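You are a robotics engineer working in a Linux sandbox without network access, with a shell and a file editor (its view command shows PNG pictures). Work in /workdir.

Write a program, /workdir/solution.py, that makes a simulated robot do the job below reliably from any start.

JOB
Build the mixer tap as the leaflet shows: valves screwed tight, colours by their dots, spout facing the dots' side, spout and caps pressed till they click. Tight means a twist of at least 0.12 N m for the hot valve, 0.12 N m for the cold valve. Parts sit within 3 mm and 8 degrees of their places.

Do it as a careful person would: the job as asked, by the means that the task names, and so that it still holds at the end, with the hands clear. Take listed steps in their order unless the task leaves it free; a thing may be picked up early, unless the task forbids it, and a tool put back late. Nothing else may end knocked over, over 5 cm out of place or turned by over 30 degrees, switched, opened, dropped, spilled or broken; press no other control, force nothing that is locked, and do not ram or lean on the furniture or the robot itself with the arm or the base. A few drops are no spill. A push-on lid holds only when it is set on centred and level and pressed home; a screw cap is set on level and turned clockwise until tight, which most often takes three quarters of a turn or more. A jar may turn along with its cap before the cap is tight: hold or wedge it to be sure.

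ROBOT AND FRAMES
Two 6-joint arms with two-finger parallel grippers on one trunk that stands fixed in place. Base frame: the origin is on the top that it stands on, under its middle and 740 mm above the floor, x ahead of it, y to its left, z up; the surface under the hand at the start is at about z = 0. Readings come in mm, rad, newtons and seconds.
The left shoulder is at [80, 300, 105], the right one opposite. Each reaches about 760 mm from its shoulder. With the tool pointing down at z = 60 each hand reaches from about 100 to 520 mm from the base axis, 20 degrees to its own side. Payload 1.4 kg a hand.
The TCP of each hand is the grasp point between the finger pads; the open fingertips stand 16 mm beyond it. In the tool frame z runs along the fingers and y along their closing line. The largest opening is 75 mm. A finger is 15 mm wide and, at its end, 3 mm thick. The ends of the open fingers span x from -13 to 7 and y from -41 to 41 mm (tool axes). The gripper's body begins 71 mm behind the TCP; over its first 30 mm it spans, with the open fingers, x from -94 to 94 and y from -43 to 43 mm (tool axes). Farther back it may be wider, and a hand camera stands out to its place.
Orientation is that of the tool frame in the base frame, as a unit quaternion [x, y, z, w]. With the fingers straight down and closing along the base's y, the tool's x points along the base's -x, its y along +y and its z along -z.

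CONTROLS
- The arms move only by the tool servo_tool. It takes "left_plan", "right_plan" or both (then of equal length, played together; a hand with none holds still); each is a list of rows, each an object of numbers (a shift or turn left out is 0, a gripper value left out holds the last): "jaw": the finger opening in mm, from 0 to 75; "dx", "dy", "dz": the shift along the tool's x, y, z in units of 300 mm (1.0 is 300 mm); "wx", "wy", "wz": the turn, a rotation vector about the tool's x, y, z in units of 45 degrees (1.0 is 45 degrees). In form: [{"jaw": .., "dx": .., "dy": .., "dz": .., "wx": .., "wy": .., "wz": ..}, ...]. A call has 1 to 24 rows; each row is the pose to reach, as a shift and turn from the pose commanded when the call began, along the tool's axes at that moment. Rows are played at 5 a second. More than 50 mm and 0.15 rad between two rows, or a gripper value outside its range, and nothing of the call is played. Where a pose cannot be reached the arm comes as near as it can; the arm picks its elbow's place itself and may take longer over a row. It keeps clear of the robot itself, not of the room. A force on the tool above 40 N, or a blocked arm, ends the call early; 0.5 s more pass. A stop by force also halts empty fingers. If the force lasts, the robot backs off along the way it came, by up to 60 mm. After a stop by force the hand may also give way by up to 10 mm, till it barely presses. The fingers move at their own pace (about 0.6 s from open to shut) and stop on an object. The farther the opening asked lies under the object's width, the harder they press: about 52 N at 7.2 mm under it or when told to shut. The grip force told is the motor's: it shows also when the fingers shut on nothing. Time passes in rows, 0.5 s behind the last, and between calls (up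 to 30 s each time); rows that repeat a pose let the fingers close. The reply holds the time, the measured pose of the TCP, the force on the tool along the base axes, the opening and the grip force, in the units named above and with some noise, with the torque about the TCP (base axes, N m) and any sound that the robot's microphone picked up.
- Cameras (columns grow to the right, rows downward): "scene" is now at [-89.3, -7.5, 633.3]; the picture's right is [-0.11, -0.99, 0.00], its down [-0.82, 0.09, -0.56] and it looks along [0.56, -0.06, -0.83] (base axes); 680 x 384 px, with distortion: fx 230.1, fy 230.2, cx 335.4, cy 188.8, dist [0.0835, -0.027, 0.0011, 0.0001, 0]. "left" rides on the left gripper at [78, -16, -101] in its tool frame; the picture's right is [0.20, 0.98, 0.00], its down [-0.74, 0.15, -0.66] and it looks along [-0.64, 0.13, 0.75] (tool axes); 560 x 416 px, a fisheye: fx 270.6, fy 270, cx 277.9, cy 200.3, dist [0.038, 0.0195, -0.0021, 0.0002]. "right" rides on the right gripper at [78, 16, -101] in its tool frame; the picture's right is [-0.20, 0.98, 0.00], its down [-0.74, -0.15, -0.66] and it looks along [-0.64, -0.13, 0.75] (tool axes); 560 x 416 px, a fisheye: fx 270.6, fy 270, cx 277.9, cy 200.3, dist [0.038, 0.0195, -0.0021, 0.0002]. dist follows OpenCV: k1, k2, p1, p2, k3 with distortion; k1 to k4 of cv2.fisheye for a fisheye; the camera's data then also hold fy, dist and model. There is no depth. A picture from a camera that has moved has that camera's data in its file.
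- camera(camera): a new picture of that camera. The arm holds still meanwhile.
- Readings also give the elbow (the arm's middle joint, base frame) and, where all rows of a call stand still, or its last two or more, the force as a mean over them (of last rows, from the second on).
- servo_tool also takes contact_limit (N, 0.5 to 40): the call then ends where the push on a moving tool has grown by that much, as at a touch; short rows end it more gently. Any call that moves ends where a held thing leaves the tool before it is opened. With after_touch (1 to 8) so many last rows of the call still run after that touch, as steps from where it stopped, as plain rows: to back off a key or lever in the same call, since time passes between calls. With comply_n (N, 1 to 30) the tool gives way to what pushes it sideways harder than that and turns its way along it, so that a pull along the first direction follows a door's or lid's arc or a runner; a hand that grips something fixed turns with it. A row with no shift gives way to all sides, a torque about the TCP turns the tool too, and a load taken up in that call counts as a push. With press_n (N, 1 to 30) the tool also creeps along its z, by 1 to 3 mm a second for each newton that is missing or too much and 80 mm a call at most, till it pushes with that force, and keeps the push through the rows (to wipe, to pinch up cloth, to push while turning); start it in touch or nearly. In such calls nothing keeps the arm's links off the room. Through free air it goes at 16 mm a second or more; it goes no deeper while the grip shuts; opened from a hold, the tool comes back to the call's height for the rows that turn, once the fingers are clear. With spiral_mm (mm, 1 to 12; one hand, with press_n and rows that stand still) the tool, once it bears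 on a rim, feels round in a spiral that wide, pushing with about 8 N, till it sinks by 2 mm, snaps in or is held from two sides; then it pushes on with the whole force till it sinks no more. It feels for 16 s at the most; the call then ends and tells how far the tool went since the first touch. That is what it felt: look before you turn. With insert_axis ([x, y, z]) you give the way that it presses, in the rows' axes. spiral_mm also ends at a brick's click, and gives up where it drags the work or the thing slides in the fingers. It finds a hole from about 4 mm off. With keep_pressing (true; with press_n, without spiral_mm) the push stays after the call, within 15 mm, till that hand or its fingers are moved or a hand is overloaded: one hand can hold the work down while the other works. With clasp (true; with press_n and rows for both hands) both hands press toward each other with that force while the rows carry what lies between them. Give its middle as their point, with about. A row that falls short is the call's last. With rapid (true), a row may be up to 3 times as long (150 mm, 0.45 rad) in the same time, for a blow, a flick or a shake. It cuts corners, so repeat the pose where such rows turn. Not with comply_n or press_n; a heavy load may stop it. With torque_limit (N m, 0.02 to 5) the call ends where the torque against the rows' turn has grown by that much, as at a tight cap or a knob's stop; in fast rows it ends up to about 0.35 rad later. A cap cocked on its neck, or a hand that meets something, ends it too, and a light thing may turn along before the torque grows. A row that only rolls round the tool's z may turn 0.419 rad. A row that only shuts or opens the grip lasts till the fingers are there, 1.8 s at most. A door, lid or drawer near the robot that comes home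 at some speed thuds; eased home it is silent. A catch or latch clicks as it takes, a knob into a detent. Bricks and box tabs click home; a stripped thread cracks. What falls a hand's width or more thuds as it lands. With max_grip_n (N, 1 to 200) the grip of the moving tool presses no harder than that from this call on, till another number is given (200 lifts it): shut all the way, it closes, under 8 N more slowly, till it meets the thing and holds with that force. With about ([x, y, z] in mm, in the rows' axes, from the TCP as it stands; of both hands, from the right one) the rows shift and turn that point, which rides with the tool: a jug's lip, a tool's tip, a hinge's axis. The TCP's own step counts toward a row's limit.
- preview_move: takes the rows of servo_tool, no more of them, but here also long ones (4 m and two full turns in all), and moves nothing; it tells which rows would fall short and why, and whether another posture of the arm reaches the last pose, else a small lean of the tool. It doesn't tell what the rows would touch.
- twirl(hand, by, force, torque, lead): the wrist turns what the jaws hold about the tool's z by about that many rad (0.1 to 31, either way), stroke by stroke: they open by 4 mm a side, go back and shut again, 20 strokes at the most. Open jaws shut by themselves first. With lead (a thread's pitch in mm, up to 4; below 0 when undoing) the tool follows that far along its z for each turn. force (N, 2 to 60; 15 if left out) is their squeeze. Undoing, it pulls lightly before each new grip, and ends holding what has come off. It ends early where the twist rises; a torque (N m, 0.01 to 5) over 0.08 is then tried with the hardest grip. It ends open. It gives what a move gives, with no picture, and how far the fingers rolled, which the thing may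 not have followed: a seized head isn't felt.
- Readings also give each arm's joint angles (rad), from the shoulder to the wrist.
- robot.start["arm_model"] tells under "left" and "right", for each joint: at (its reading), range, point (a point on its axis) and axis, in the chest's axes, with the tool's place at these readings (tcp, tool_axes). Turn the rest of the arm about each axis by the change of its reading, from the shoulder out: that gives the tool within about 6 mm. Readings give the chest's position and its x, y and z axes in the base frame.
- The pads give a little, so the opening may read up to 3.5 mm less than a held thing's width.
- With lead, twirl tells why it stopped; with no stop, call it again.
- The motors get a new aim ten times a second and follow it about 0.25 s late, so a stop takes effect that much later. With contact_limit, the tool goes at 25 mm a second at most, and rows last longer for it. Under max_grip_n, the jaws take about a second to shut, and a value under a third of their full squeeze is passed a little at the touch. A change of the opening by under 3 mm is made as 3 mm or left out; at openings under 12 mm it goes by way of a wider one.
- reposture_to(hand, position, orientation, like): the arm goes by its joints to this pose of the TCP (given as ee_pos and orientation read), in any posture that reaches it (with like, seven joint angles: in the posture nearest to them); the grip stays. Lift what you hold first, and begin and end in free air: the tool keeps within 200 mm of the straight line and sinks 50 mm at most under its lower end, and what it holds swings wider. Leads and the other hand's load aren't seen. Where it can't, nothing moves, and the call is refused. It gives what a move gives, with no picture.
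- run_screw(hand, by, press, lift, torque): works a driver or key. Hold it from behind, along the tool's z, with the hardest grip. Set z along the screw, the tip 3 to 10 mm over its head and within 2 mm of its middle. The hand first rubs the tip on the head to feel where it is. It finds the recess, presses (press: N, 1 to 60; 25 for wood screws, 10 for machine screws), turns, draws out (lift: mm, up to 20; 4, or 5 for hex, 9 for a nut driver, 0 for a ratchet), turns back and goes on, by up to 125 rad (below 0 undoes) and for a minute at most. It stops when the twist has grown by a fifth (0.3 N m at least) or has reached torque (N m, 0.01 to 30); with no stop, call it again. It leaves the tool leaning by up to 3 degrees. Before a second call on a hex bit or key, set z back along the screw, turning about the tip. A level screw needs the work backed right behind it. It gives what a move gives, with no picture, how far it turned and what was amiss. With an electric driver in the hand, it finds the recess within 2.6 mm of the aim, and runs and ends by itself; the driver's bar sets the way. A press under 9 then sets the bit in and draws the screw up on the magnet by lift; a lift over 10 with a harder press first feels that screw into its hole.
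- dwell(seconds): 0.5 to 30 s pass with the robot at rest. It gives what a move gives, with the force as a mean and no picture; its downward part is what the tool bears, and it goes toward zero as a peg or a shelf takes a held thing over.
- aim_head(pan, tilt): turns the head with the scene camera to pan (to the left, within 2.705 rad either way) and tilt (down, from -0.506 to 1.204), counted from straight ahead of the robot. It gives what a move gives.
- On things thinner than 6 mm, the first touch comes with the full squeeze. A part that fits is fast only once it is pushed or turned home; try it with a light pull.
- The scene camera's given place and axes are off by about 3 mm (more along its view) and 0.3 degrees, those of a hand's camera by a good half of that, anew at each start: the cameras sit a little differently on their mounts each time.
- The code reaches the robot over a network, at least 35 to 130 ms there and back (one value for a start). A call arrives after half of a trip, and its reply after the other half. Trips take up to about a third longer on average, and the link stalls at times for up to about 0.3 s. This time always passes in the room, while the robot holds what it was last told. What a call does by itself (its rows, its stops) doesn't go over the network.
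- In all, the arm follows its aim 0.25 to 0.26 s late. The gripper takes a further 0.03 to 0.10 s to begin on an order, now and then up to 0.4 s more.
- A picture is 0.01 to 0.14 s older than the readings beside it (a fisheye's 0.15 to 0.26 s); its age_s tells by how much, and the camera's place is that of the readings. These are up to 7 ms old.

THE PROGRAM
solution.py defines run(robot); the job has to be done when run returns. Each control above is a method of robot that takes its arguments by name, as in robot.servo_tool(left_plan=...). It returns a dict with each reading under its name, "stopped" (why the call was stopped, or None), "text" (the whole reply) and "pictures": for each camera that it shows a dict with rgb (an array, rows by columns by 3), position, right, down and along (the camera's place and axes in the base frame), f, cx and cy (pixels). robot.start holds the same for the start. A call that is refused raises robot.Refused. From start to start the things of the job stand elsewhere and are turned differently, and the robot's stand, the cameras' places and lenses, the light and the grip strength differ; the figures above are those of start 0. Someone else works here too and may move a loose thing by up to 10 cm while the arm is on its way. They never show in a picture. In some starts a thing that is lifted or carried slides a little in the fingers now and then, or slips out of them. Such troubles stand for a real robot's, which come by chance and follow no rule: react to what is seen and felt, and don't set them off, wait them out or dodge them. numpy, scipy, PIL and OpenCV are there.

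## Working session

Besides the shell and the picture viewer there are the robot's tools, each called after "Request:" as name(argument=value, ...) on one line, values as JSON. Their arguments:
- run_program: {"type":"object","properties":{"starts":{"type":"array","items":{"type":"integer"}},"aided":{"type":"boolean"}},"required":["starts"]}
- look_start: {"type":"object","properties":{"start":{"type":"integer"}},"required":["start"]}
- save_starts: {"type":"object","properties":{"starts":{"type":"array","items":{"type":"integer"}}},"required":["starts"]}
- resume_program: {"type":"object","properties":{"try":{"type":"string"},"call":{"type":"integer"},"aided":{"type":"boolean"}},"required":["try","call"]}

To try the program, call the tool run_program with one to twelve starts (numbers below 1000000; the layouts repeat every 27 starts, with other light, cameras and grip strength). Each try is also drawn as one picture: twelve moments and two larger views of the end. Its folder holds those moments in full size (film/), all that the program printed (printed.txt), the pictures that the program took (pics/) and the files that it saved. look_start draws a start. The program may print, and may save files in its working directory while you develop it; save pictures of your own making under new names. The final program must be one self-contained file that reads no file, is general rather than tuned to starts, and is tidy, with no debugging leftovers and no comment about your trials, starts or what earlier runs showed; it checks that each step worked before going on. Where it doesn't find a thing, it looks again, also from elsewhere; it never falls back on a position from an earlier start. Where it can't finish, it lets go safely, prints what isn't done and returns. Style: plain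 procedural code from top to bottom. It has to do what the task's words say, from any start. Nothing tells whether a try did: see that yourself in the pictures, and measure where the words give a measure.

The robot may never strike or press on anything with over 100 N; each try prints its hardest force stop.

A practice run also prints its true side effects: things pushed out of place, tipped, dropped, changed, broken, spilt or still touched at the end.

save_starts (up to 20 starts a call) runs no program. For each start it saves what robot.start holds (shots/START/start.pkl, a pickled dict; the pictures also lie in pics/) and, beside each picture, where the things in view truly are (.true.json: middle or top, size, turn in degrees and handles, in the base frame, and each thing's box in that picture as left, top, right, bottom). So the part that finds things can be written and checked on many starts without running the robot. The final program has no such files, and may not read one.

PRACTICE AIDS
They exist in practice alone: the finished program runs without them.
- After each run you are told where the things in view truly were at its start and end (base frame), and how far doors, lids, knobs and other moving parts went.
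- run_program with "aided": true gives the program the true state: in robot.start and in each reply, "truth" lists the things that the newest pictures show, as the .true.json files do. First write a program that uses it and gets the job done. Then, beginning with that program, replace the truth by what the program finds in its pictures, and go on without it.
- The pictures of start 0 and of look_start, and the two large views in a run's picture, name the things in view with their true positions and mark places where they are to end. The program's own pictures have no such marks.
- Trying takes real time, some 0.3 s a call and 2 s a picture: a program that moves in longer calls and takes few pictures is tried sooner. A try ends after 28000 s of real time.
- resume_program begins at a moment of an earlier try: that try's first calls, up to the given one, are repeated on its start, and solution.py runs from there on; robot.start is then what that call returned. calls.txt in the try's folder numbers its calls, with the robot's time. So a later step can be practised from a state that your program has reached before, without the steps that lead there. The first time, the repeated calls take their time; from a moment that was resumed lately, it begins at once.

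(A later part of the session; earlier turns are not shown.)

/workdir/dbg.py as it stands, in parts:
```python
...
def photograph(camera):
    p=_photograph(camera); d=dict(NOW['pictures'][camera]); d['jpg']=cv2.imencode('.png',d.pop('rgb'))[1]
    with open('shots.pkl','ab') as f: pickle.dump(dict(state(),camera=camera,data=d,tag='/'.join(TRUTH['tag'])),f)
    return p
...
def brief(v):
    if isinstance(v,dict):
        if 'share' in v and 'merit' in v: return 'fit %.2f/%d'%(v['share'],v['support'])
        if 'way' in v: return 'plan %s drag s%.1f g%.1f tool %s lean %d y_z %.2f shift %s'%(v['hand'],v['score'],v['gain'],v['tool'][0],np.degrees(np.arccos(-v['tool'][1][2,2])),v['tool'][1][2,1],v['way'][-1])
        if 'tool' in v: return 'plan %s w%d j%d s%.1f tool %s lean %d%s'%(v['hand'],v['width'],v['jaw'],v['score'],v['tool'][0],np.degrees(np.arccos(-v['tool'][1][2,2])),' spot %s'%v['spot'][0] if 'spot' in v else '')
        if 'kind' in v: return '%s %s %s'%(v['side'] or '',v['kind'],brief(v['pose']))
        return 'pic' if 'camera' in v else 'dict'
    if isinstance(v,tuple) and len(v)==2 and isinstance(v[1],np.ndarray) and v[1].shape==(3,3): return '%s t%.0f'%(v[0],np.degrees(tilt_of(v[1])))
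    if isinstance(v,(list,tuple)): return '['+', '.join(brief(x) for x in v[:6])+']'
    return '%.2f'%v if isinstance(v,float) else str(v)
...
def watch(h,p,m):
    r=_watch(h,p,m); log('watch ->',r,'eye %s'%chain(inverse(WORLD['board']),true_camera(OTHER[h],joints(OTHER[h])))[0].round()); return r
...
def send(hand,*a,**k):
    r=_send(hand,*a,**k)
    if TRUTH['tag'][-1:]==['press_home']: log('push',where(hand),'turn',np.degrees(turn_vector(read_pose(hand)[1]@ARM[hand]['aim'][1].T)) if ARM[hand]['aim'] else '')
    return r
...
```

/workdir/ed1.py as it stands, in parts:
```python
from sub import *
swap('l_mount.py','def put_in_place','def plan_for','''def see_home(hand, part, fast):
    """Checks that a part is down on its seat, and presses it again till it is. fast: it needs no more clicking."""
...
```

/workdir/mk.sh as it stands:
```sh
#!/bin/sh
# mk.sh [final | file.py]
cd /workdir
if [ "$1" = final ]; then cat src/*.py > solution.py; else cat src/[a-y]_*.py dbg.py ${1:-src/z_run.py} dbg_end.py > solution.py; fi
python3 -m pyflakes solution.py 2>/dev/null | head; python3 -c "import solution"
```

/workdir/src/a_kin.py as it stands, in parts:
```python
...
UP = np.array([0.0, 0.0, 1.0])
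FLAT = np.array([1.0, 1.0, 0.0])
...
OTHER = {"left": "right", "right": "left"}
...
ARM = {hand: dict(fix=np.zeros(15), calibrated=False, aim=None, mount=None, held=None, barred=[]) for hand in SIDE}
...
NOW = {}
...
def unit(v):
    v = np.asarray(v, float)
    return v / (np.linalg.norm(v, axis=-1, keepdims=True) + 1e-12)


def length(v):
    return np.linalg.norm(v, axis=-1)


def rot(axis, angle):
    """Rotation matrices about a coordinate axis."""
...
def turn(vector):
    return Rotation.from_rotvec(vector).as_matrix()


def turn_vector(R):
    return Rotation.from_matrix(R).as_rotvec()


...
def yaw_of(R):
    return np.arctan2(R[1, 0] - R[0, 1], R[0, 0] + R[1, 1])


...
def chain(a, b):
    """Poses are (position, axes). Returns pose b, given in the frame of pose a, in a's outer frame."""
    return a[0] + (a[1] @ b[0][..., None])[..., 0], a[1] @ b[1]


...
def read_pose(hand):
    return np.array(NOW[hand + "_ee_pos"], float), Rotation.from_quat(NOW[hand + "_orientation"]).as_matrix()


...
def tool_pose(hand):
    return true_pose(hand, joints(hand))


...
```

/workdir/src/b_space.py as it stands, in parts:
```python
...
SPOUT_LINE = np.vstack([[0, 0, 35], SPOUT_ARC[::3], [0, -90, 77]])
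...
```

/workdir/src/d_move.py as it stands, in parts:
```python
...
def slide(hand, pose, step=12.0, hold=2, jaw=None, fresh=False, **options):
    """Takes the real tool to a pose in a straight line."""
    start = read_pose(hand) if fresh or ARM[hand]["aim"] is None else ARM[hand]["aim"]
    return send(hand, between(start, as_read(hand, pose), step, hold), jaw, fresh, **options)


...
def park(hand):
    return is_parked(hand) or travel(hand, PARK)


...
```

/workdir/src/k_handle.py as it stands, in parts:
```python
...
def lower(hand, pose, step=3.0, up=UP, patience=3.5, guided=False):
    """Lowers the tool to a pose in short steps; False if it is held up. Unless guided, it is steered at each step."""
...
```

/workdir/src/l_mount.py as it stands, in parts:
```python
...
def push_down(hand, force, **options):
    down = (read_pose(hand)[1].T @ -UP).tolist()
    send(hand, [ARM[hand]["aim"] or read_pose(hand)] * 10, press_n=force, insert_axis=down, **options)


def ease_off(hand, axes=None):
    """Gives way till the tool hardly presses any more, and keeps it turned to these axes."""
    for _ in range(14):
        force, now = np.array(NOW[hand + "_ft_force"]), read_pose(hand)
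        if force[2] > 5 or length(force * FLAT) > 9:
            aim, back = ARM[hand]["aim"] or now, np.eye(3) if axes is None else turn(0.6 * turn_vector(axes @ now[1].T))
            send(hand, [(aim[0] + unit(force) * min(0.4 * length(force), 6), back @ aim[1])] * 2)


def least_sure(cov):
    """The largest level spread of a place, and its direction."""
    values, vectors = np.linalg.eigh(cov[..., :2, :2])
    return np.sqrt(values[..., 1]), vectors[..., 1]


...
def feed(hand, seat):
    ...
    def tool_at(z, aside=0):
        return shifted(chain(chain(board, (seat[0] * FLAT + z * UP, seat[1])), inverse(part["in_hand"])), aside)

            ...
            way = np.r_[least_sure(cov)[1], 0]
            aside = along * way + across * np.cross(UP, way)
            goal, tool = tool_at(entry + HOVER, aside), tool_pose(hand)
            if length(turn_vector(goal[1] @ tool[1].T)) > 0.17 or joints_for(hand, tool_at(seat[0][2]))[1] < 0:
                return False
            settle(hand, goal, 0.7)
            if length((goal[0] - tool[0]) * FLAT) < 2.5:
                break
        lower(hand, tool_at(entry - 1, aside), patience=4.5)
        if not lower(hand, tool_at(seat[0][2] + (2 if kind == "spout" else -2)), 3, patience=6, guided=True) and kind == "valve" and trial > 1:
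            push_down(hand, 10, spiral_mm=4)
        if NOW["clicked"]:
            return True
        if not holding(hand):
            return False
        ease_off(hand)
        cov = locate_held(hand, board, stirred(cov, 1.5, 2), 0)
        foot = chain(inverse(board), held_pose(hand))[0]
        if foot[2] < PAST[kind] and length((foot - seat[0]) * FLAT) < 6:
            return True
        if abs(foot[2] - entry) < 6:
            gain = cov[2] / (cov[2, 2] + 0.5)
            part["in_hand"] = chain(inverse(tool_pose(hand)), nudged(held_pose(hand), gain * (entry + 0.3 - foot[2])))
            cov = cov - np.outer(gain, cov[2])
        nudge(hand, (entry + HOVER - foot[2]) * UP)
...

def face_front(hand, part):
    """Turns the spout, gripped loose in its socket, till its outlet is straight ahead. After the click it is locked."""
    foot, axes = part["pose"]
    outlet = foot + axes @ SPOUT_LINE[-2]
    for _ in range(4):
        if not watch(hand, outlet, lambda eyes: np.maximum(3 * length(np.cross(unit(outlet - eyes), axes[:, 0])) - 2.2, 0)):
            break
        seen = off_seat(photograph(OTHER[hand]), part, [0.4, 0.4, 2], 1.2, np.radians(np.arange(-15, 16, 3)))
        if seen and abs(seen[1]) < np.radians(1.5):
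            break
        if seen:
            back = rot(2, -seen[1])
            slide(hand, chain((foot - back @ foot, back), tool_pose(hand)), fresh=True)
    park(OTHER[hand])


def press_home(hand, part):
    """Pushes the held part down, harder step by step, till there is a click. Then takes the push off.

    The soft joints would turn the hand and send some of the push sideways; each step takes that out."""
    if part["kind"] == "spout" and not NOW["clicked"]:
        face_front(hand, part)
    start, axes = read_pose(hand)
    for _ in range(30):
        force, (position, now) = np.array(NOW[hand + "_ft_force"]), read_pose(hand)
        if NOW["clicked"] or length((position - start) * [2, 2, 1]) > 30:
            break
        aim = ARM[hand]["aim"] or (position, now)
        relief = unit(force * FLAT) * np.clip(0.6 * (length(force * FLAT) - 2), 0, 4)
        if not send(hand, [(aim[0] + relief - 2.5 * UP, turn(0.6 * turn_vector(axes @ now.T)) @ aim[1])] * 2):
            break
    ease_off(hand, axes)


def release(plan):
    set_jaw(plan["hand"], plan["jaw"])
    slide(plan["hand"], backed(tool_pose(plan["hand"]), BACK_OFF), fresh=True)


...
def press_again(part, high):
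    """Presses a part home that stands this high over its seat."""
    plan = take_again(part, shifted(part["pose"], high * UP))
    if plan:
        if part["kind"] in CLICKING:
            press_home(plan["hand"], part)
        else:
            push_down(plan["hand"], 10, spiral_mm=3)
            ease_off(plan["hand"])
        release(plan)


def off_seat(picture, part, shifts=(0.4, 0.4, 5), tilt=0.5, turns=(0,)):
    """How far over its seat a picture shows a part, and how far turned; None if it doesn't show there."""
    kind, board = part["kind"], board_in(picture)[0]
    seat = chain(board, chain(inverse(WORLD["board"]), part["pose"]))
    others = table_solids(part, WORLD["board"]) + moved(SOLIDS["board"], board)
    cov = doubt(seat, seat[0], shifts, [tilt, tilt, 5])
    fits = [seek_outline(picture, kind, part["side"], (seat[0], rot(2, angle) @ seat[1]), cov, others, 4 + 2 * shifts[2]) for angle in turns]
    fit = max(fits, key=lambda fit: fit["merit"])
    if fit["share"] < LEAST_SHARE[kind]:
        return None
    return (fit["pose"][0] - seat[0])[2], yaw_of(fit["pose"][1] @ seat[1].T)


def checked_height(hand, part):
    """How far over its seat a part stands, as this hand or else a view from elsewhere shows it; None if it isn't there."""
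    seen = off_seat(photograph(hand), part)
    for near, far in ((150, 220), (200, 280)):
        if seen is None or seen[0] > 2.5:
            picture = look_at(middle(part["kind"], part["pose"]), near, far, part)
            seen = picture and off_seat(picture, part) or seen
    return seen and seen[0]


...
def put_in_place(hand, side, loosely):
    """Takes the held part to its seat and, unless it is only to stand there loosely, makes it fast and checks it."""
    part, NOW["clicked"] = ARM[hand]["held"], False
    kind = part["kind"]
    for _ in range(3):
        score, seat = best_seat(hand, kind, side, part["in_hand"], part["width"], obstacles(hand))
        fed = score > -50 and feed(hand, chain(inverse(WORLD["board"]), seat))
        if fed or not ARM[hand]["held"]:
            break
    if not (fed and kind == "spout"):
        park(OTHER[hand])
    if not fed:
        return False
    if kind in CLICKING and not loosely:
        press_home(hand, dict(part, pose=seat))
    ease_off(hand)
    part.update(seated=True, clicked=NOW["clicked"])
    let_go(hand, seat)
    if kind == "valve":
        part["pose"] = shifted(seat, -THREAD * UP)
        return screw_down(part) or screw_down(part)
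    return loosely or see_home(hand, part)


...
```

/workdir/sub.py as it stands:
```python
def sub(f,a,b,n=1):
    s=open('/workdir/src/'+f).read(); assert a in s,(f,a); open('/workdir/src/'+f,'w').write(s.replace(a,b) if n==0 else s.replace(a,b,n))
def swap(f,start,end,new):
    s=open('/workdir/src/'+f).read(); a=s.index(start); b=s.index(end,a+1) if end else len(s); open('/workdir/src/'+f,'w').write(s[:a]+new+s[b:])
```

```bash
cd /workdir; cat src/b_space.py; sed -n 1,60p src/i_calibrate.py
```

```text
# ------------------------------------------------------------------ shapes

# A part's frame has its origin under its foot and z along its axis. The spout's outlet lies toward -y.
# The board's frame has x from the red dot to the blue one, and the dots toward -y.
SOCKET_X = {"hot": -75.0, "cold": 75.0, None: 0.0}
SOCKET_TOP = 61.0
STEPS = [(kind, side) for kind in ("valve", "cover", "handle", "cap") for side in ("hot", "cold")] + [("spout", None)]
SEAT_Z = {"valve": 42.0, "cover": 62.0, "handle": 88.5, "cap": 106.5, "spout": 43.0}
STEM_TOP = 112.0
BLOCK_HOLES = (-40.0, 40.0)
HOLE_FLOOR = 7.0
SPOUT_ARC = np.array([[0, 45 * np.cos(a) - 45, 107 + 45 * np.sin(a)] for a in np.linspace(0, np.pi, 19)])
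SPOUT_LINE = np.vstack([[0, 0, 35], SPOUT_ARC[::3], [0, -90, 77]])


def solid(centre, half, R=np.eye(3), radius=0.0):
    """A box, grown by a radius across its z: also an upright cylinder."""
    return np.asarray(centre, float), np.asarray(half, float), R, float(radius)


def rod(a, b, radius):
    a, b = np.asarray(a, float), np.asarray(b, float)
    return solid((a + b) / 2, [0, 0, length(b - a) / 2], turn_onto(UP, b - a), radius)


def column(low, high, radius, x=0.0, y=0.0):
    return solid([x, y, (low + high) / 2], [0, 0, (high - low) / 2], radius=radius)


def moved(solids, pose):
    return [(pose[0] + pose[1] @ c, half, pose[1] @ R, radius) for c, half, R, radius in solids]


def solid_distance(shape, P):
    centre, half, R, radius = shape
    q = np.abs((P - centre) @ R) - half
    x, y, z = q[..., 0], q[..., 1], q[..., 2]
    across = np.hypot(np.maximum(x, 0), np.maximum(y, 0)) + np.minimum(np.maximum(x, y), 0) - radius
    return np.hypot(np.maximum(across, 0), np.maximum(z, 0)) + np.minimum(np.maximum(across, z), 0)


SOLIDS = {
    "valve": [column(0, 19, 9), column(19, 34, 12), column(34, 46, 6.5), column(46, 70, 3.2)],
    "cover": [column(0, 18, 18.5), column(18, 26, 14)],
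    "handle": [column(0, 17, 11), rod([-29, 0, 8.5], [29, 0, 8.5], 6), rod([0, -29, 8.5], [0, 29, 8.5], 6)],
    "cap": [column(0, 12.5, 9.5)],
    "spout": [column(0, 18, 10), column(18, 35, 16)] + [rod(a, b, 10) for a, b in zip(SPOUT_LINE, SPOUT_LINE[1:])],
    "board": [solid([0, 0, 7.5], [134.5, 54.4, 7.5]), solid([0, 0, 25.5], [100, 26, 10.5])]
             + [column(30, SOCKET_TOP, 19, x) for x in SOCKET_X.values()],
    "block": [solid([0, 0, 13], [75, 30, 13])],
    "stand": [solid([0, 0, 13], [35, 30, 13]), solid([0, -68, 3], [19.5, 39, 3]), column(0, 82, 8, 0, -90)],
    "leaflet": [solid([0, -24, 130], [210, 10, 150], rot(0, -0.468)), solid([0, 25, 50], [210, 72, 50]),
                solid([0, 35, 160], [210, 42, 70])],
    "wall": [solid([0, 300, 400], [2000, 300, 600])],
}
# Balls (x, y, z, radius) that fill a part while it is carried.
BALLS = {
    "valve": np.array([[0, 0, z, r] for z, r in ((6, 9), (14, 9), (26, 12), (40, 7), (52, 5), (65, 5))], float),
    "cover": np.array([[x, y, 11, 11] for x, y in ((8, 0), (-8, 0), (0, 8), (0, -8))] + [[0, 0, 14, 13]], float),
    "handle": np.array([[x, y, 8.5, 8] for x, y in ((0, 0), (22, 0), (-22, 0), (0, 22), (0, -22))], float),
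    "cap": np.array([[x, y, 6, 6] for x, y in ((4, 0), (-4, 0), (0, 4), (0, -4))], float),
    "spout": np.array([[0, 0, 9, 10], [0, 0, 26, 16], [0, 0, 55, 11], [0, 0, 80, 11], [0, -90, 85, 12]]
                      + [[*p, 12] for p in SPOUT_LINE[1:-1]], float),
}
POST = [column(0, 35, 50), column(0, 110, 38), rod([-3, 0, 100], [-180, 0, 640], 22)]
FINGER = np.array([(x, r, z, r) for z, r, back, count in (
    (14.5, 1.5, -11, 4), (9, 2, -18, 5), (2, 2.5, -25, 5), (-6, 3.5, -33, 5), (-15, 5, -42, 4), (-26, 7, -54, 4),
    (-38, 10, -74, 4), (-52, 14, -99, 4)) for x in np.linspace(5 - r, back + r, count)])
ARM_RADII = np.array([39.0] * 5 + [37.0] * 5 + [45.0, 37.0, 37.0, 37.0])


def tool_balls(hand, jaw):
    """Balls that fill the fingers, the gripper's body and the camera, in the tool frame."""
    finger, s = FINGER + [0, jaw / 2, 0, 0], SIDE[hand]
    body = [(x, y, -72, 12) for x in (-90, -65, -37, -9) for y in (-39, -13, 13, 39)]
    body += [(-44, 0, z, 31) for z in (-100, -125, -150, -175)] + [(-86, 0, -95, 18), (85, -17 * s, -105, 18)]
    body += [(85 - d, -17 * s * (1 - d / 130), -105 - 0.15 * d, 7) for d in (22, 36, 50, 64, 78, 92)]
    return np.vstack([finger, finger * [1, -1, 1, 1], body])


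def arm_balls(hand, q):
    fix = ARM[hand]["fix"]
    pose, (shoulder, elbow, wrist, knuckle, link) = forward(hand, q + fix[:6])
    knee = wrist - 245 * (link @ rot(1, -q[..., 3]))[..., 2]
    points = [shoulder + t * (elbow - shoulder) for t in (0.2, 0.4, 0.6, 0.8, 1)]
    points += [knee + t * (wrist - knee) for t in (0, 0.2, 0.4, 0.6, 0.8, 1)]
    points += [wrist + 35 * link[..., 2], knuckle - 55 * link[..., 0], knuckle - 78 * link[..., 0]]
    share = np.linspace(0, 1, len(points))[:, None]
    return shifted(pose, fix[6:9]), np.stack(points, -2) + share * fix[6:9]


def arm_mount(hand):
    return [column(0, 150, 68, *arm_foot(hand)[:2]), solid(arm_foot(hand), [48, 118, 62])]


def arm_solids(hand, q):
    (p, R), A = arm_balls(hand, q)
    tool = [solid([-46, 0, -122], [54, 60, 74]), rod([0, 0, -115], [104, -17 * SIDE[hand], -105], 22)]
    tool += [solid([5 - wide, sign * (opening(hand) / 2 + thick), z], [wide, thick, high]) for sign in (-1, 1)
             for wide, thick, z, high in ((12, 2, 8, 8), (21, 4, -9, 9), (40, 10, -33, 15))]
    return ([rod(A[0], A[4], 40), rod(A[5], A[10], 42), rod(A[10], A[13], 45)] + moved(tool, (p, R))
            + [solid(a, [0, 0, 40], radius=40) for a in A[[4, 5, 10, 13]]])


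def held_pose(hand):
    return chain(tool_pose(hand), ARM[hand]["held"]["in_hand"])


def held_solids(hands=SIDE):
    return [s for hand in hands if ARM[hand]["held"] for s in moved(SOLIDS[ARM[hand]["held"]["kind"]], held_pose(hand))]


def table_solids(*without):
    """The fixtures and every part that is not in a hand, less the parts and fixtures' poses named."""
    things = [(name.split()[0], pose, pose) for name, pose in WORLD["fixtures"].items()]
    things += [(part["kind"], part["pose"], part) for part in WORLD["parts"] if part["pose"]]
    return [s for kind, pose, thing in things if not any(thing is w for w in without) for s in moved(SOLIDS[kind], pose)]


def obstacles(hand, *without, other=None):
    """All that an arm has to keep clear of, with the other arm at these joint readings or else where it is."""
    other = joints(OTHER[hand]) if other is None else other
    return table_solids(*without) + POST + arm_mount(OTHER[hand]) + arm_solids(OTHER[hand], other) + held_solids([OTHER[hand]])


def load_balls(kind, in_hand):
    balls = BALLS[kind].copy()
    balls[:, :3] = in_hand[0] + balls[:, :3] @ in_hand[1].T
    return balls


def clearance(hand, q, jaw, solids, load=None, slack=0.01, on_table=False):
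    """The tool's height over the table, and the arm's least gap to all else. slack widens the tool far from the TCP."""
    (p, R), arm = arm_balls(hand, np.atleast_2d(q))
    balls = tool_balls(hand, jaw)
    fingers, count = 2 * len(FINGER), len(balls)
    if load is not None:
        balls = np.vstack([balls, load])
    tool = p[:, None] + balls[:, :3] @ R.transpose(0, 2, 1)
    tool_radii = balls[:, 3] + slack * length(balls[:, :3])
    P, radii = np.concatenate([tool, arm], 1), np.r_[tool_radii, ARM_RADII]
    gap = P[..., 2] - radii
    if on_table:
        gap[:, :fingers] += 4
    height = gap[:, :len(balls)].min(1)
    gap[:, :len(balls)] = 999
    low, high = P.min(1) - 70, P.max(1) + 70
    for shape in solids:
        extent = np.abs(shape[2]) @ (shape[1] + shape[3] * FLAT)
        near = np.nonzero(((low < shape[0] + extent) & (high > shape[0] - extent)).all(1))[0]
        if len(near):
            gap[near] = np.minimum(gap[near], solid_distance(shape, P[near]) - radii)
    gaps = [gap.min(1), (solid_distance(POST[2], arm[:, 10:]) - ARM_RADII[10:] - 25).min(1)]
    gaps += [(solid_distance(shape, tool) - tool_radii).min(1) for shape in arm_mount(hand)]
    rest = np.r_[fingers + 16:len(balls), 0, fingers - 1, fingers:count - 11:3]
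    gaps += [(length(tool[:, rest, None] - arm[:, None, :8]) - tool_radii[rest, None] - ARM_RADII[:8]).min((1, 2))]
    return np.c_[height, np.min(gaps, 0)]


# ------------------------------------------------------------------ paths through free air

LEVERS = np.array([600, 550, 450, 260, 200, 130.0])
RANDOM = np.random.default_rng(1)


def joint_line(a, b):
    count = int(np.ceil(np.abs((b - a) * LEVERS).sum() / 20)) + 1
    return a + np.linspace(0, 1, count + 1)[:, None] * (b - a)


def plan_path(hand, start, goal, jaw, solids, load, margin, slack):
    """Corners of a joint path that keeps the margin, or near its ends what gap the ends have. Two random trees."""
    ends = np.array([start, goal])
    end_gaps = clearance(hand, ends, jaw, solids, load, slack)

    def free(Q):
        near_ends = (end_gaps - 1.5 + length((Q[:, None] - ends) * LEVERS)[..., None] * [0.3, 0.12]).min(1)
        return (clearance(hand, Q, jaw, solids, load, slack) >= np.minimum([margin + WORLD["clutter"], margin], near_ends)).all(1)

    def joined(a, b):
        Q = joint_line(a, b)
        return free(Q[2::5]).all() and free(Q).all() if len(Q) > 12 else free(Q).all()

    def grow(tree, toward, limit):
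        i = np.argmin(length((np.array(tree[0]) - toward) * LEVERS))
        Q = joint_line(tree[0][i], toward)
        good = free(Q[:limit])
        count = len(good) if good.all() else np.argmin(good) - 1
        if count < 2:
            return False, None
        tree[0].append(Q[count - 1])
        tree[1].append(i)
        return count == len(Q), Q[count - 1]

    if joined(start, goal):
        return [start, goal]
    low, high = np.maximum(JOINT_LOW + 0.1, ends.min(0) - 0.9), np.minimum(JOINT_HIGH - 0.1, ends.max(0) + 0.9)
    low[2] = max(low[2], FORE_BEND + 0.2)
    trees = [([start], [-1]), ([goal], [-1])]
    for step in range(700):
        tree, other = trees[step % 2], trees[1 - step % 2]
        nearby = tree[0][RANDOM.integers(len(tree[0]))] + RANDOM.normal(0, 0.2, 6)
        new = grow(tree, RANDOM.uniform(low, high) if step % 3 else np.clip(nearby, low, high), 25)[1]
        if new is not None and grow(other, new, None)[0]:
            break
    else:
        return None
    halves = []
    for nodes, parents in trees:
        i, half = len(nodes) - 1, []
        while i >= 0:
            half.append(nodes[i])
            i = parents[i]
        halves.append(half)
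    path = halves[0][::-1] + halves[1][1:]
    for _ in range(30):
        if len(path) > 2:
            i, j = np.sort(RANDOM.choice(len(path) - 1, 2, replace=False))
            a, b = (path[k] + RANDOM.random() * (path[k + 1] - path[k]) for k in (i, j))
            if joined(a, b):
                path = path[:i + 1] + [a, b] + path[j + 1:]
    corners, i = [start], 0
    while i < len(path) - 1:
        i = next((j for j in range(len(path) - 1, i + 1, -1) if joined(path[i], path[j])), i + 1)
        corners.append(path[i])
    return corners


# ------------------------------------------------------------------ hand camera views and calibration

FIX_SPREAD = np.r_[np.radians([0.7, 0.7, 1.0, 3.5, 3.5, 3.5]), [4.0] * 3, [1.5, 1.5, 2.5], np.radians([0.2] * 3)]


def view_options(hand, target, near, far, *without, openness=3):
    """Joint readings from which the hand's camera sees a point past the fingers, each with a score."""
    count = 12000
    axes = turn(RANDOM.normal(0, 0.55, (count, 3)) * FLAT) @ tool_axes(RANDOM.uniform(-np.pi, np.pi, count), 0)
    sight = RANDOM.uniform([-0.52, -0.45, 1], [-0.22, 0.45, 1], (count, 3))
    distance = RANDOM.uniform(near, far, count)
    eye = target - distance[:, None] * (axes @ unit(sight)[..., None])[..., 0]
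    q, room = joints_for(hand, (eye - axes @ ARM[hand]["mount"][0], axes))
    score = 2 * unit(eye - target)[:, 2] - distance / 200 - np.abs(sight[:, 1]) - 5
    for barred in ARM[hand]["barred"]:
        room[length((q - barred) * LEVERS) < 45] = 0
    good = np.nonzero((room > 0.04) & (eye[:, 2] > 0.3 * distance))[0][:600]
    if len(good):
        margin, slack = (14, 0.02) if ARM[hand]["calibrated"] else (35, 0.08)
        good = good[(clearance(hand, q[good], 75, obstacles(hand), slack=slack) > [margin + WORLD["clutter"], margin]).all(1)]
    blocking = obstacles(hand, *without) + arm_mount(hand)[:1]
    spots = target + np.vstack([circle(10, 0, 6), np.zeros(3)])
    shown = np.mean([~hidden(eye[good], np.tile(spot, (len(good), 1)), blocking, 6) for spot in spots], 0)
    return q[good], score[good] + openness * shown


def solve_calibration():
    """Fits the board's place and both arms' errors to all the views of the board so far."""
    views, guess = WORLD["board_views"], WORLD["board_guess"]

    def unpack(x):
        fixes = {}
        for hand, values in zip(SIDE, (x[3:18], x[18:])):
            fixes[hand] = fix = values * FIX_SPREAD
            fix[6:9] -= forward(hand, HOME + fix[:6])[0][0] - forward(hand, HOME)[0][0]
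        return (guess[0] + 5 * x[:3] * FLAT, rot(2, 0.02 * x[2]) @ guess[1]), fixes

    groups = {hand: [np.array(values) for values in zip(*[view[1:] for view in views if view[0] == hand])] for hand in SIDE}

    def misfit(x):
        board, fixes = unpack(x)
        terms = [x]
        for hand, group in groups.items():
            if group:
                q, p, R, whiten = group
                seen = chain(true_camera(hand, q, fixes[hand]), (p, R))
                error = (whiten @ np.c_[seen[0] - board[0], turn_vector(seen[1] @ board[1].T)][..., None])[..., 0]
                size = (error ** 2).sum(1, keepdims=True) / 12 + 1e-9
                terms.append((error * np.sqrt(np.log1p(size) / size)).ravel())
        return np.concatenate(terms)

    WORLD["solution"] = least_squares(misfit, WORLD.get("solution", np.zeros(33)), max_nfev=25).x
    board, fixes = unpack(WORLD["solution"])
    WORLD["board"] = WORLD["fixtures"]["board"] = board
    for hand in SIDE:
        ARM[hand]["fix"] = fixes[hand]


def note_board(picture, fit):
    """Adds a fit of the board to the calibration."""
```

```bash
cd /workdir; cat src/c_plan.py; sed -n 60,110p src/i_calibrate.py
```

```text
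# ------------------------------------------------------------------ choosing grasps

PAD = np.array([-3.0, 0.0, 7.0])
BACK_OFF = 45.0
YAWS = np.radians(np.arange(-180, 180, 15.0))
# How far a part is lifted when picked, and where its foot hovers before it goes in.
LIFT = {"valve": 32.0, "cover": 20.0, "handle": 20.0, "cap": 20.0, "spout": 30.0}
ENTRY_Z = {"valve": SOCKET_TOP, "cover": STEM_TOP, "handle": STEM_TOP, "cap": STEM_TOP, "spout": SOCKET_TOP}
HOVER = 7.0
# The hand sinks by this much while it presses the spout home.
SINK = 20.0
PAST = {"valve": 55.0, "cover": 65.0, "handle": 92.0, "cap": 109.8, "spout": 56.0}
LYING = np.radians(8)
SPOUT_LYING = rot(1, np.radians([94, -94]))
# A part is dragged with the fingertips set on its top, at this height.
CROWN = {"cover": 26.0, "handle": 17.0, "cap": 12.5}
SYMMETRY = {"valve": YAWS, "cover": YAWS, "cap": YAWS, "handle": YAWS[::6], "spout": np.zeros(1)}


def working_hands():
    return [hand for hand in SIDE if ARM[hand]["calibrated"]]


def rate(hand, poses, jaw, solids, load=None, on_table=False):
    """A score for each tool pose from the room in its joints and around it; far below zero where it won't do."""
    q, room = joints_for(hand, poses)
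    score = np.full(room.shape, -99.0)
    reached = room > 0.012
    for barred in ARM[hand]["barred"]:
        reached &= length((q - barred) * LEVERS) > 45
    if reached.any():
        gap = clearance(hand, q[reached], jaw, solids, load, on_table=on_table).min(1)
        merit = 1.5 * np.sqrt(np.minimum(room[reached], 0.25) / 0.25) + 1.5 * np.sqrt(np.clip(gap / 10, 0, 1))
        score[reached] = np.where(gap > 1.0, merit - 3, -99)
    return score


def backed(poses, distance):
    return poses[0] - distance * poses[1][..., 2], poses[1]


def some(poses, index):
    return poses[0][index], poses[1][index]


def around(points, axes, floor, pad=PAD):
    """Tool poses that have these points between the pads, as deep as the fingertips allow above the floor."""
    p = points - (axes @ pad[..., None])[..., 0]
    lowest = p[..., 2] + np.minimum(-11 * axes[..., 2, 0], 5 * axes[..., 2, 0]) + 16 * axes[..., 2, 2]
    back = np.maximum(floor - lowest, 0) / np.maximum(-axes[..., 2, 2], 0.3)
    return p - back[..., None] * axes[..., 2], axes


def family(yaws, z, lean, width, jaw, merit, skew=0, roll=0, pad=PAD):
    """Grasps that differ in their turn about the part's axis. They bring the point at height z on it to pad."""
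    return np.array([(yaw, *np.radians([lean, skew, roll]), z, width, jaw, merit, *pad) for yaw in yaws])


def rough_valve_grasps():
    """Grasps that serve only to shift a lying valve: skewed ones turn it as the fingers shut, others pinch it lengthwise."""
    across = [family(YAWS, z, sign * lean, width, jaw + abs(skew) / 3, -abs(lean - 100) / 100 - abs(skew) / 30 - cost, skew)
              for z, width, jaw, cost in ((27.5, 24, 42, 0), (27.5, 24, 32, 0.5), (9, 18, 32, 0.6), (56, 8, 24, 1))
              for lean in (55, 75, 98, 120, 135, 143) for sign in (-1, 1) for skew in (-45, -25, 0, 25, 45)]
    lengthwise = [family(np.radians(np.arange(0, 360, 3)), z, 90 + lean, z, z + 16, -cost, 0, sign * (90 + roll),
                         (x + out * np.cos(way), sign * z / 2, deep + out * np.sin(way)))
                  for z, out, cost in ((46, 5.5, 0.7), (34, 7.5, 1.0)) for sign in (-1, 1)
                  for x, deep, way, lean, roll in ((5, 11, 0, 0, 12), (4.5, 15.5, 0.8, 8, 8), (4.5, 15.5, 0.8, 16, 0),
                                                   (4.5, 15.5, 0.8, 0, 16), (4.5, 15.5, 0.8, 16, 16), (0, 16, 1.57, 12, 0))]
    return across + lengthwise


def grasp_families(kind):
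    leans = (-25, -15, 0, 10, 20, 30, 38, 44, 47, 50, 53)
    if kind == "valve":
        return [family(YAWS, 27.5, lean, 24, jaw, -min(abs(lean), 60) / 100 - cost) for jaw, cost in ((42, 0), (33, 0.5))
                for lean in (*range(-75, -50, 3), *range(-45, 61, 15), *range(66, 80, 3))]
    if kind == "handle":
        return [family(YAWS[first::6], 8.5, lean, width, jaw, -abs(lean - 20) / 50 - cost)
                for first, width, jaw, cost in ((0, 57, 75, 0), (3, 30, 48, 1.2)) for lean in leans]
    if kind == "spout":
        return [family([yaw], z, lean, 18, 44, -z / 80 - abs(abs(lean) - 60) / 60)
                for z in (48, 65, 85) for yaw in YAWS for lean in (-90, -75, -60, -45, 30, 45, 60, 75, 90)]
    z, width = (6, 37) if kind == "cover" else (4, 19)
    return [family(YAWS, z + high, lean, width, width + spare, -abs(lean - 20) / 50 - high / 8 - (spare < 18) / 2)
            for lean in leans for spare in (18, 10) for high in (0, 8 if kind == "cover" else 3)]


def picks(hand, part, pose, solids, rough=False):
    """The best way to take the part at this pose, for each family of grasps that has one."""
    kind, upright = part["kind"], tilt_of(pose[1]) < 0.5
    families = rough_valve_grasps() if rough and not upright else grasp_families(kind)
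    member, table = np.repeat(np.arange(len(families)), [len(rows) for rows in families]), np.vstack(families)
    yaw, lean, skew, roll, z, width, jaw, merit = table[:, :8].T
    points, gripped = pose[0] + z[:, None] * pose[1][:, 2], rot(2, skew) @ pose[1]
    axes = gripped @ tool_axes(yaw, lean) @ rot(2, roll)
    tools = around(points, axes, pose[0][2] + (22 if kind == "valve" else 2.5) if upright else 2.0, table[:, 8:])
    askew = np.abs(axes[:, 2, 1]) * (roll == 0)
    score = np.where((axes[:, 2, 2] < 0.02) & (askew < (0.55 if rough else 0.3)), merit - 2 * askew, -99)
    lift, back = LIFT[kind] if upright else 18.0, 30.0 if rough and not upright else BACK_OFF
    score[joints_for(hand, shifted(tools, lift * UP))[1] < 0.012] = -99
    solids = solids + moved(SOLIDS[kind], pose)
    for size in set(jaw):
        for distance, share in ((0, 0.6), (back, 0.2), (18, 0.2), (9, 0), (0.7 * back, 0)):
            k = np.nonzero((score > -50) & (jaw == size))[0]
            rating = rate(hand, backed(some(tools, k), distance), size, solids, on_table=True)
            score[k] += np.where(rating < -50, -99, rating * share)
    found = []
    for i in set(member[score > -50]):
        k = np.argmax(np.where(member == i, score, -999))
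        in_hand = chain(inverse(some(tools, k)), (points[k] - z[k] * gripped[k, :, 2], gripped[k]))
        found.append(dict(hand=hand, tool=some(tools, k), in_hand=in_hand, width=width[k], jaw=jaw[k],
                          lift=lift, back=back, score=score[k], ease=score[k]))
    return sorted(found, key=lambda pick: -pick["score"])


def rate_places(hand, kind, in_hand, width, poses, rise, solids, on_table=False):
    """Scores for setting a held part down at these poses from the height rise, and for letting go there."""
    tools = chain(poses, inverse(in_hand))
    score = rate(hand, shifted(tools, rise * UP), width, solids, load_balls(kind, in_hand))
    for way, share in ((tools, 0.7), (backed(tools, 25), 0.1)):
        k = score > -50
        rating = rate(hand, some(way, k), width + 12, solids, on_table=on_table)
        score[k] += np.where(rating < -50, -99, rating * share)
    return score


def seat_poses(kind, side):
    """All poses of a part at its place on the board. A valve first rests on top of its thread."""
    turns = SYMMETRY[kind]
    return chain(WORLD["board"], (np.tile([SOCKET_X[side], 0, SEAT_Z[kind] + 5 * (kind == "valve")], (len(turns), 1)), rot(2, turns)))


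def best_seat(hand, kind, side, in_hand, width, solids):
    seats = seat_poses(kind, side)
    score = rate_places(hand, kind, in_hand, width, seats, ENTRY_Z[kind] + HOVER + 3 - seats[0][0, 2], solids)
    if kind == "spout":
        score += np.maximum(rate(hand, shifted(chain(seats, inverse(in_hand)), -SINK * UP), width, solids), -3.5) / 2 + 0.4
    return score.max(), some(seats, score.argmax())


def direct_plan(part, pose, side):
    """The best pick, with either hand, from which the part can go straight to its seat."""
    best = None
    for hand in working_hands():
        solids = obstacles(hand, part, other=PARK)
        for pick in picks(hand, part, pose, solids):
            if best and pick["score"] < best["score"]:
                break
            score, seat = best_seat(hand, part["kind"], side, pick["in_hand"], pick["width"], solids)
            if score > -50 and (not best or score + pick["score"] > best["score"]):
                best = dict(pick, score=score + pick["score"], seat=seat)
    return best


def spot_poses(kind, pose):
    """A part, now at rest at this pose, set on every bare spot of the table at every turn."""
    foot, axes = pose
    gaps = np.min([solid_distance(shape, WORLD["spots"] + 10 * UP) for shape in table_solids() + POST], 0)
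    spots, height = WORLD["spots"][gaps > 50], np.zeros(3)
    if kind == "valve":
        level = tool_axes(np.arctan2(*axes[1::-1, 2]), 0)[:, 0] * -np.cos(LYING) - UP * np.sin(LYING)
        axes, height = turn_onto(axes[:, 2], level) @ axes, 11.7 * UP
    turns = rot(2, YAWS) @ axes
    if kind == "spout":
        turns, spots, height = np.vstack([rot(2, YAWS) @ axes for axes in SPOUT_LYING]), WORLD["spots"][gaps > 110], 12.5 * UP
    turned = np.tile(turns, (len(spots), 1, 1))
    return np.repeat(spots, len(turns), 0) + height - turned @ {"valve": 30 * UP, "spout": [0, -35, 80]}.get(kind, np.zeros(3)), turned


def detour_plan(part, side):
    """A pick and a bare spot of the table from which the part can then go straight to its seat."""
    kind, foot = part["kind"], part["pose"][0]
    poses = spot_poses(kind, part["pose"])
    turned = poses[1]
    handy = {}
    for hand in SIDE:
        heading = -turned[:, :, 2] if kind == "valve" else poses[0] - arm_foot(hand)
        lean = np.radians(45 if kind == "valve" else 20)
        room = joints_for(hand, (poses[0] + 15 * UP, tool_axes(np.arctan2(heading[:, 1], heading[:, 0]), lean)))[1]
        handy[hand] = np.clip(room, 0, 0.25) * 4
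    options = []
    for hand in working_hands():
        solids = obstacles(hand, part, other=PARK)
        for pick in picks(hand, part, part["pose"], solids, rough=True)[:6:2]:
            k = np.nonzero(np.maximum(*handy.values()) > 0.3)[0]
            score = pick["score"] + rate_places(hand, kind, pick["in_hand"], pick["width"], some(poses, k), 30, solids, True)
            score -= length(poses[0][k] - foot) / 600
            options += [(value, i, pick) for value, i in zip(score, k) if value > -50]
    best = None
    for hand in SIDE:
        options.sort(key=lambda option: -option[0] - handy[hand][option[1]] - RANDOM.random())
        for value, i, pick in options[:30]:
            onward = direct_plan(part, some(poses, i), side)
            if onward and (not best or value + onward["score"] > best["score"]):
                best = dict(pick, score=value + onward["score"], spot=some(poses, i))
    return best


def tip_poses(hand, part, point, count):
    """Tool poses that set the shut fingertips down on a point on or beside a part, and their scores."""
    solids, way = obstacles(hand, part, other=PARK), point - arm_foot(hand)
    lean = RANDOM.uniform(0, 1.2, count)
    R = tool_axes(np.arctan2(way[1], way[0]) + RANDOM.normal(0, 0.5, count), lean) @ rot(2, RANDOM.uniform(-2.3, 2.3, count))
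    corners = patch([-10, 4], [-1.5, 1.5], 16) @ R.transpose(0, 2, 1)
    weights = np.exp(-corners[..., 2:] / 1.5)
    tools = point - (corners * weights).sum(1) / weights.sum(1), R
    score = rate(hand, shifted(tools, -2 * UP * (point[2] > 5)), 0, solids, on_table=True) - lean
    for rise, share in ((4, 0), (12, 0), (26, 0.3)):
        k = np.nonzero(score > -50)[0]
        rating = rate(hand, shifted(some(tools, k), rise * UP), 0, solids + moved(SOLIDS[part["kind"]], part["pose"]))
        score[k] += np.where(rating < -50, -99, rating * share)
    best = np.argsort(-score - RANDOM.random(count))[:min(25, (score > -50).sum())]
    return some(tools, best), score[best]


def drag_shifts(part):
    """Shifts along which a part can slide over the table, and how much handier each would leave it."""
    balls, shifts = load_balls(part["kind"], part["pose"]), np.vstack([circle(r, 0, 24) for r in (20, 45, 80, 120)])
    P = balls[:, :3] + np.linspace(0, 1, 13)[:, None, None, None] * shifts[:, None]
    solids = table_solids(part) + POST + arm_mount("left") + arm_mount("right")
    gap = (np.min([solid_distance(shape, P) for shape in solids], 0) - balls[:, 3]).min(2)
    out = np.min([length(P.mean(2) - arm_foot(hand)) for hand in working_hands()], 0)
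    handy = np.minimum(gap, 45) / 20 - np.maximum(out - 430, 0) / 60
    free = (gap >= np.minimum(gap[0] - 0.5, 8)).all(0) & on_table(P[-1].mean(1), 70)
    return shifts[free], (handy[-1] - handy[0])[free]


def drag_plan(part, count=4000):
    """A way to set the fingertips on top of a part and draw it to where it is easier to take."""
    (shifts, gains), best = drag_shifts(part), None
    for hand in working_hands() if len(shifts) else ():
        solids = obstacles(hand, part, other=PARK)
        tools, scores = tip_poses(hand, part, part["pose"][0] + CROWN[part["kind"]] * UP, count)
        for p, R, score in zip(*tools, scores):
            ends = [rate(hand, (p + t * shifts, np.tile(R, (len(shifts), 1, 1))), 0, solids) for t in (0.3, 0.6, 1)]
            value = score + 2 * gains + 0.3 * np.min(ends, 0)
            k = value.argmax()
            if value[k] > (best["score"] if best else -20):
                way = np.linspace(0, 1, int(length(shifts[k]) / 24) + 2)[:, None] * shifts[k]
                best = dict(hand=hand, tool=(p, R), way=way, end=shifted(part["pose"], shifts[k]), score=value[k], gain=gains[k])
    return best if best and best["gain"] > 0.3 or count > 50000 else drag_plan(part, 5 * count) or best


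def swing_plan(part):
    """A way to set the fingertips beside the stem of a lying valve and sweep it round till it is easier to take."""
    (foot, axes), best = part["pose"], None
    pivot, along = (foot + 22 * axes[:, 2]) * FLAT, unit(axes[:, 2] * FLAT)

    def ease(pose):
        return max([pick["score"] for hand in working_hands()
                    for pick in picks(hand, part, pose, obstacles(hand, part, other=PARK), True)], default=-6)

    now = ease(part["pose"])
    for angle in np.radians([-25, 25, -50, 50, -75, 75, -100, 100]):
        turns = rot(2, angle * np.linspace(0, 1, 6))
        poses = pivot + turns @ (foot - pivot), turns @ axes
        balls = np.array([load_balls("valve", pose) for pose in zip(*poses)])
        gap = (np.min([solid_distance(shape, balls[..., :3]) for shape in table_solids(part)], 0) - balls[..., 3]).min(1)
        gain = ease(some(poses, -1)) - now if gap.min() > min(gap[0], 0) - 3 else 0
        behind = -np.sign(angle) * np.cross(UP, along)
        way = np.vstack([39 * along + 14 * behind, turns[1:] @ (39 * along + 7 * behind)])
        for hand in working_hands() if gain > 0.3 else ():
            (p, R), score = tip_poses(hand, part, pivot + way[0] + 1.5 * UP, 8000)
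            for shift in way - way[0] if len(score) else ():
                score += 0.1 * rate(hand, (p + shift, R), 0, obstacles(hand, part, other=PARK), on_table=True)
            value = score + 2 * gain - abs(angle) / 2
            if len(score) and score.max() > -8 and (not best or value.max() > best["score"]):
                best = dict(hand=hand, tool=some((p, R), score.argmax()), way=way - way[0], end=some(poses, -1), score=value.max(), gain=gain)
    return best

    """Adds a fit of the board to the calibration."""
    hand = picture["camera"]
    noise = doubt(fit["pose"], true_pose(hand, picture["q"])[0], 0.6, 0.2)
    cov = noise + np.linalg.inv(fit["info"] + np.diag([1e-3] * 3 + [30] * 3))
    seen = chain(inverse((picture["eye"], picture["axes"])), fit["pose"])
    WORLD["board_views"].append((hand, picture["q"], *seen, np.linalg.cholesky(np.linalg.inv(cov)).T))
    solve_calibration()
    place_camera(picture)


def measure_board(picture, rough, share=0.58, support=40):
    """The board as one picture shows it, or None. Before an arm is calibrated it may be far from where it is expected."""
    board, others = WORLD["board"], table_solids(WORLD["board"]) + held_solids()
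    if rough:
        starts = [pose for _, pose in locate([picture], "board", board[0], 90, 3, yaw_of(board[1]) + np.radians(np.arange(-12, 13, 2)))]
        fits = [seek_outline(picture, "board", None, pose, doubt(pose, board[0], 12, 4), others, 10) for pose in starts]
        fits.append(seek_outline(picture, "board", None, board, doubt(board, picture["eye"], 10, 3.5), others, 40))
    else:
        fits = [seek_outline(picture, "board", None, board, doubt(board, picture["eye"], 3, 1), others, 8, 2)]
    fit = max(fits, key=lambda fit: fit["support"])
    return fit if fit["share"] > share and fit["support"] > (90 if rough else support) else None


def calibrate(hand, wanted=8):
    """Looks at the board from postures that differ widely. Returns the pictures, with their cameras corrected."""
    target = WORLD["board"][0] + 70 * UP
    pictures, visited, good = [], [], 0
    for _ in range(2 * wanted):
        q, score = view_options(hand, target, 200 if good else 280, 380)
        if len(q) < 5:
            q, score = view_options(hand, target, 250, 620)
        if not len(q):
            break
        if visited:
            score = score + 4 * length((q[:, None] - np.array(visited)) * [1, 0.7, 0.7, 1, 1.3, 0.6]).min(1)
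        visited.append(q[score.argmax()])
        if not travel(hand, visited[-1], 75):
            continue
        pictures.append(photograph(hand))
        fit = measure_board(pictures[-1], good < 4)
        if fit:
            note_board(pictures[-1], fit)
            good += 1
        if good >= wanted:
            break
    ARM[hand]["calibrated"] = good >= 4
    return pictures
```

```bash
cd /workdir; cp -r src src_042; cat > ed.py <<'EOF'
from sub import *
swap('l_mount.py','def ease_off(','def least_sure(','''def bear(hand, push, axes):
    """A step toward pushing straight down with this force, while the soft joints try to turn the tool from these axes."""
    force, now = np.array(NOW[hand + "_ft_force"]), read_pose(hand)
    aim = ARM[hand]["aim"] or now
    shift = unit(force * FLAT) * np.clip(0.6 * (length(force * FLAT) - 2), 0, 4) + np.clip(0.9 * (force[2] - push), -8, 8) * UP
    return send(hand, [(aim[0] + shift, turn(0.6 * turn_vector(axes @ now[1].T)) @ aim[1])] * 2)


def ease_off(hand, axes):
    """Gives way till the tool hardly presses any more, but no higher than the arm can have been bent."""
    ceiling = read_pose(hand)[0][2] + 0.5 * NOW[hand + "_ft_force"][2] + 1
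    for _ in range(25):
        force = np.array(NOW[hand + "_ft_force"])
        if force[2] < 5 and length(force * FLAT) < 9 or read_pose(hand)[0][2] > ceiling:
            break
        bear(hand, 1.5, axes)


''')
sub('l_mount.py','''        lower(hand, tool_at(entry - 1, aside), patience=4.5)
''','''        axes = read_pose(hand)[1]
        lower(hand, tool_at(entry - 1, aside), patience=4.5)
''')
sub('l_mount.py','''        ease_off(hand)
        cov = locate_held''','''        ease_off(hand, axes)
        cov = locate_held''')
swap('l_mount.py','def face_front(','def release(','''def face_front(hand, part):
    """Turns the spout, gripped loose in its socket, till its outlet is straight ahead. After the click it is locked."""
    foot, axes = part["pose"]
    outlet = foot + axes @ SPOUT_LINE[-2]
    for _ in range(4):
        if not watch(hand, outlet, lambda eyes: np.maximum(3 * length(np.cross(unit(outlet - eyes), axes[:, 0])) - 2.2, 0.01)):
            break
        seen = off_seat(photograph(OTHER[hand]), part, [0.4, 0.4, 2], 1.2, np.radians(np.arange(-15, 16, 3)))
        if seen and seen["blur"] < np.radians(1):
            if abs(seen["yaw"]) < np.radians(1.5):
                break
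            back = rot(2, -seen["yaw"])
            slide(hand, chain((foot - back @ foot, back), tool_pose(hand)), fresh=True)
    park(OTHER[hand])


def press_home(hand, part):
    """Pushes the held part down, harder step by step, till there is a click. Then takes the push off."""
    if part["kind"] == "spout" and not NOW["clicked"]:
        face_front(hand, part)
    start, axes = read_pose(hand)
    for push in np.arange(6, 62, 2.0):
        if NOW["clicked"] or length((read_pose(hand)[0] - start) * [2, 2, 1]) > 32 or not bear(hand, push, axes):
            break
    ease_off(hand, axes)


''')
sub('l_mount.py','''            push_down(plan["hand"], 10, spiral_mm=3)
            ease_off(plan["hand"])
''','''            axes = read_pose(plan["hand"])[1]
            push_down(plan["hand"], 10, spiral_mm=3)
            ease_off(plan["hand"], axes)
''')
sub('l_mount.py','''    """How far over its seat a picture shows a part, and how far turned; None if it doesn't show there."""''','''    """How far over its seat a picture shows a part, how far turned, and the doubt in that turn. None if it isn't there."""''')
sub('l_mount.py','''    return (fit["pose"][0] - seat[0])[2], yaw_of(fit["pose"][1] @ seat[1].T)
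''','''    return dict(high=(fit["pose"][0] - seat[0])[2], yaw=yaw_of(fit["pose"][1] @ seat[1].T), blur=np.sqrt(fit["cov"][5, 5]))
''')
sub('l_mount.py','seen[0] > 2.5','seen["high"] > 2.5')
sub('l_mount.py','return seen and seen[0]','return seen and seen["high"]')
sub('l_mount.py','seen[1]','seen["yaw"]',0)
sub('l_mount.py','''        press_home(hand, dict(part, pose=seat))
    ease_off(hand)
''','''        press_home(hand, dict(part, pose=seat))
''')
EOF
python3 ed.py; python3 - <<'EOF'
s=open('/workdir/dbg.py').read()
s=s.replace("        if 'share' in v and 'merit' in v:","        if 'blur' in v: return '[%.2f, %.3f, %.1f]'%(v['high'],v['yaw'],np.degrees(v['blur']))\n        if 'share' in v and 'merit' in v:")
s=s.replace("if TRUTH['tag'][-1:]==['press_home']:","if TRUTH['tag'][-1:]==['press_home'] and not NOW['clicked']:")
open('/workdir/dbg.py','w').write(s)
EOF
grep -n "ease_off\|push_down" src/*.py; ./mk.sh
```

```text
src/l_mount.py:20:def push_down(hand, force, **options):
src/l_mount.py:33:def ease_off(hand, axes):
src/l_mount.py:119:            push_down(hand, 10, spiral_mm=4)
src/l_mount.py:124:        ease_off(hand, axes)
src/l_mount.py:162:    ease_off(hand, axes)
src/l_mount.py:193:            push_down(plan["hand"], 10, spiral_mm=3)
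src/l_mount.py:194:            ease_off(plan["hand"], axes)
```

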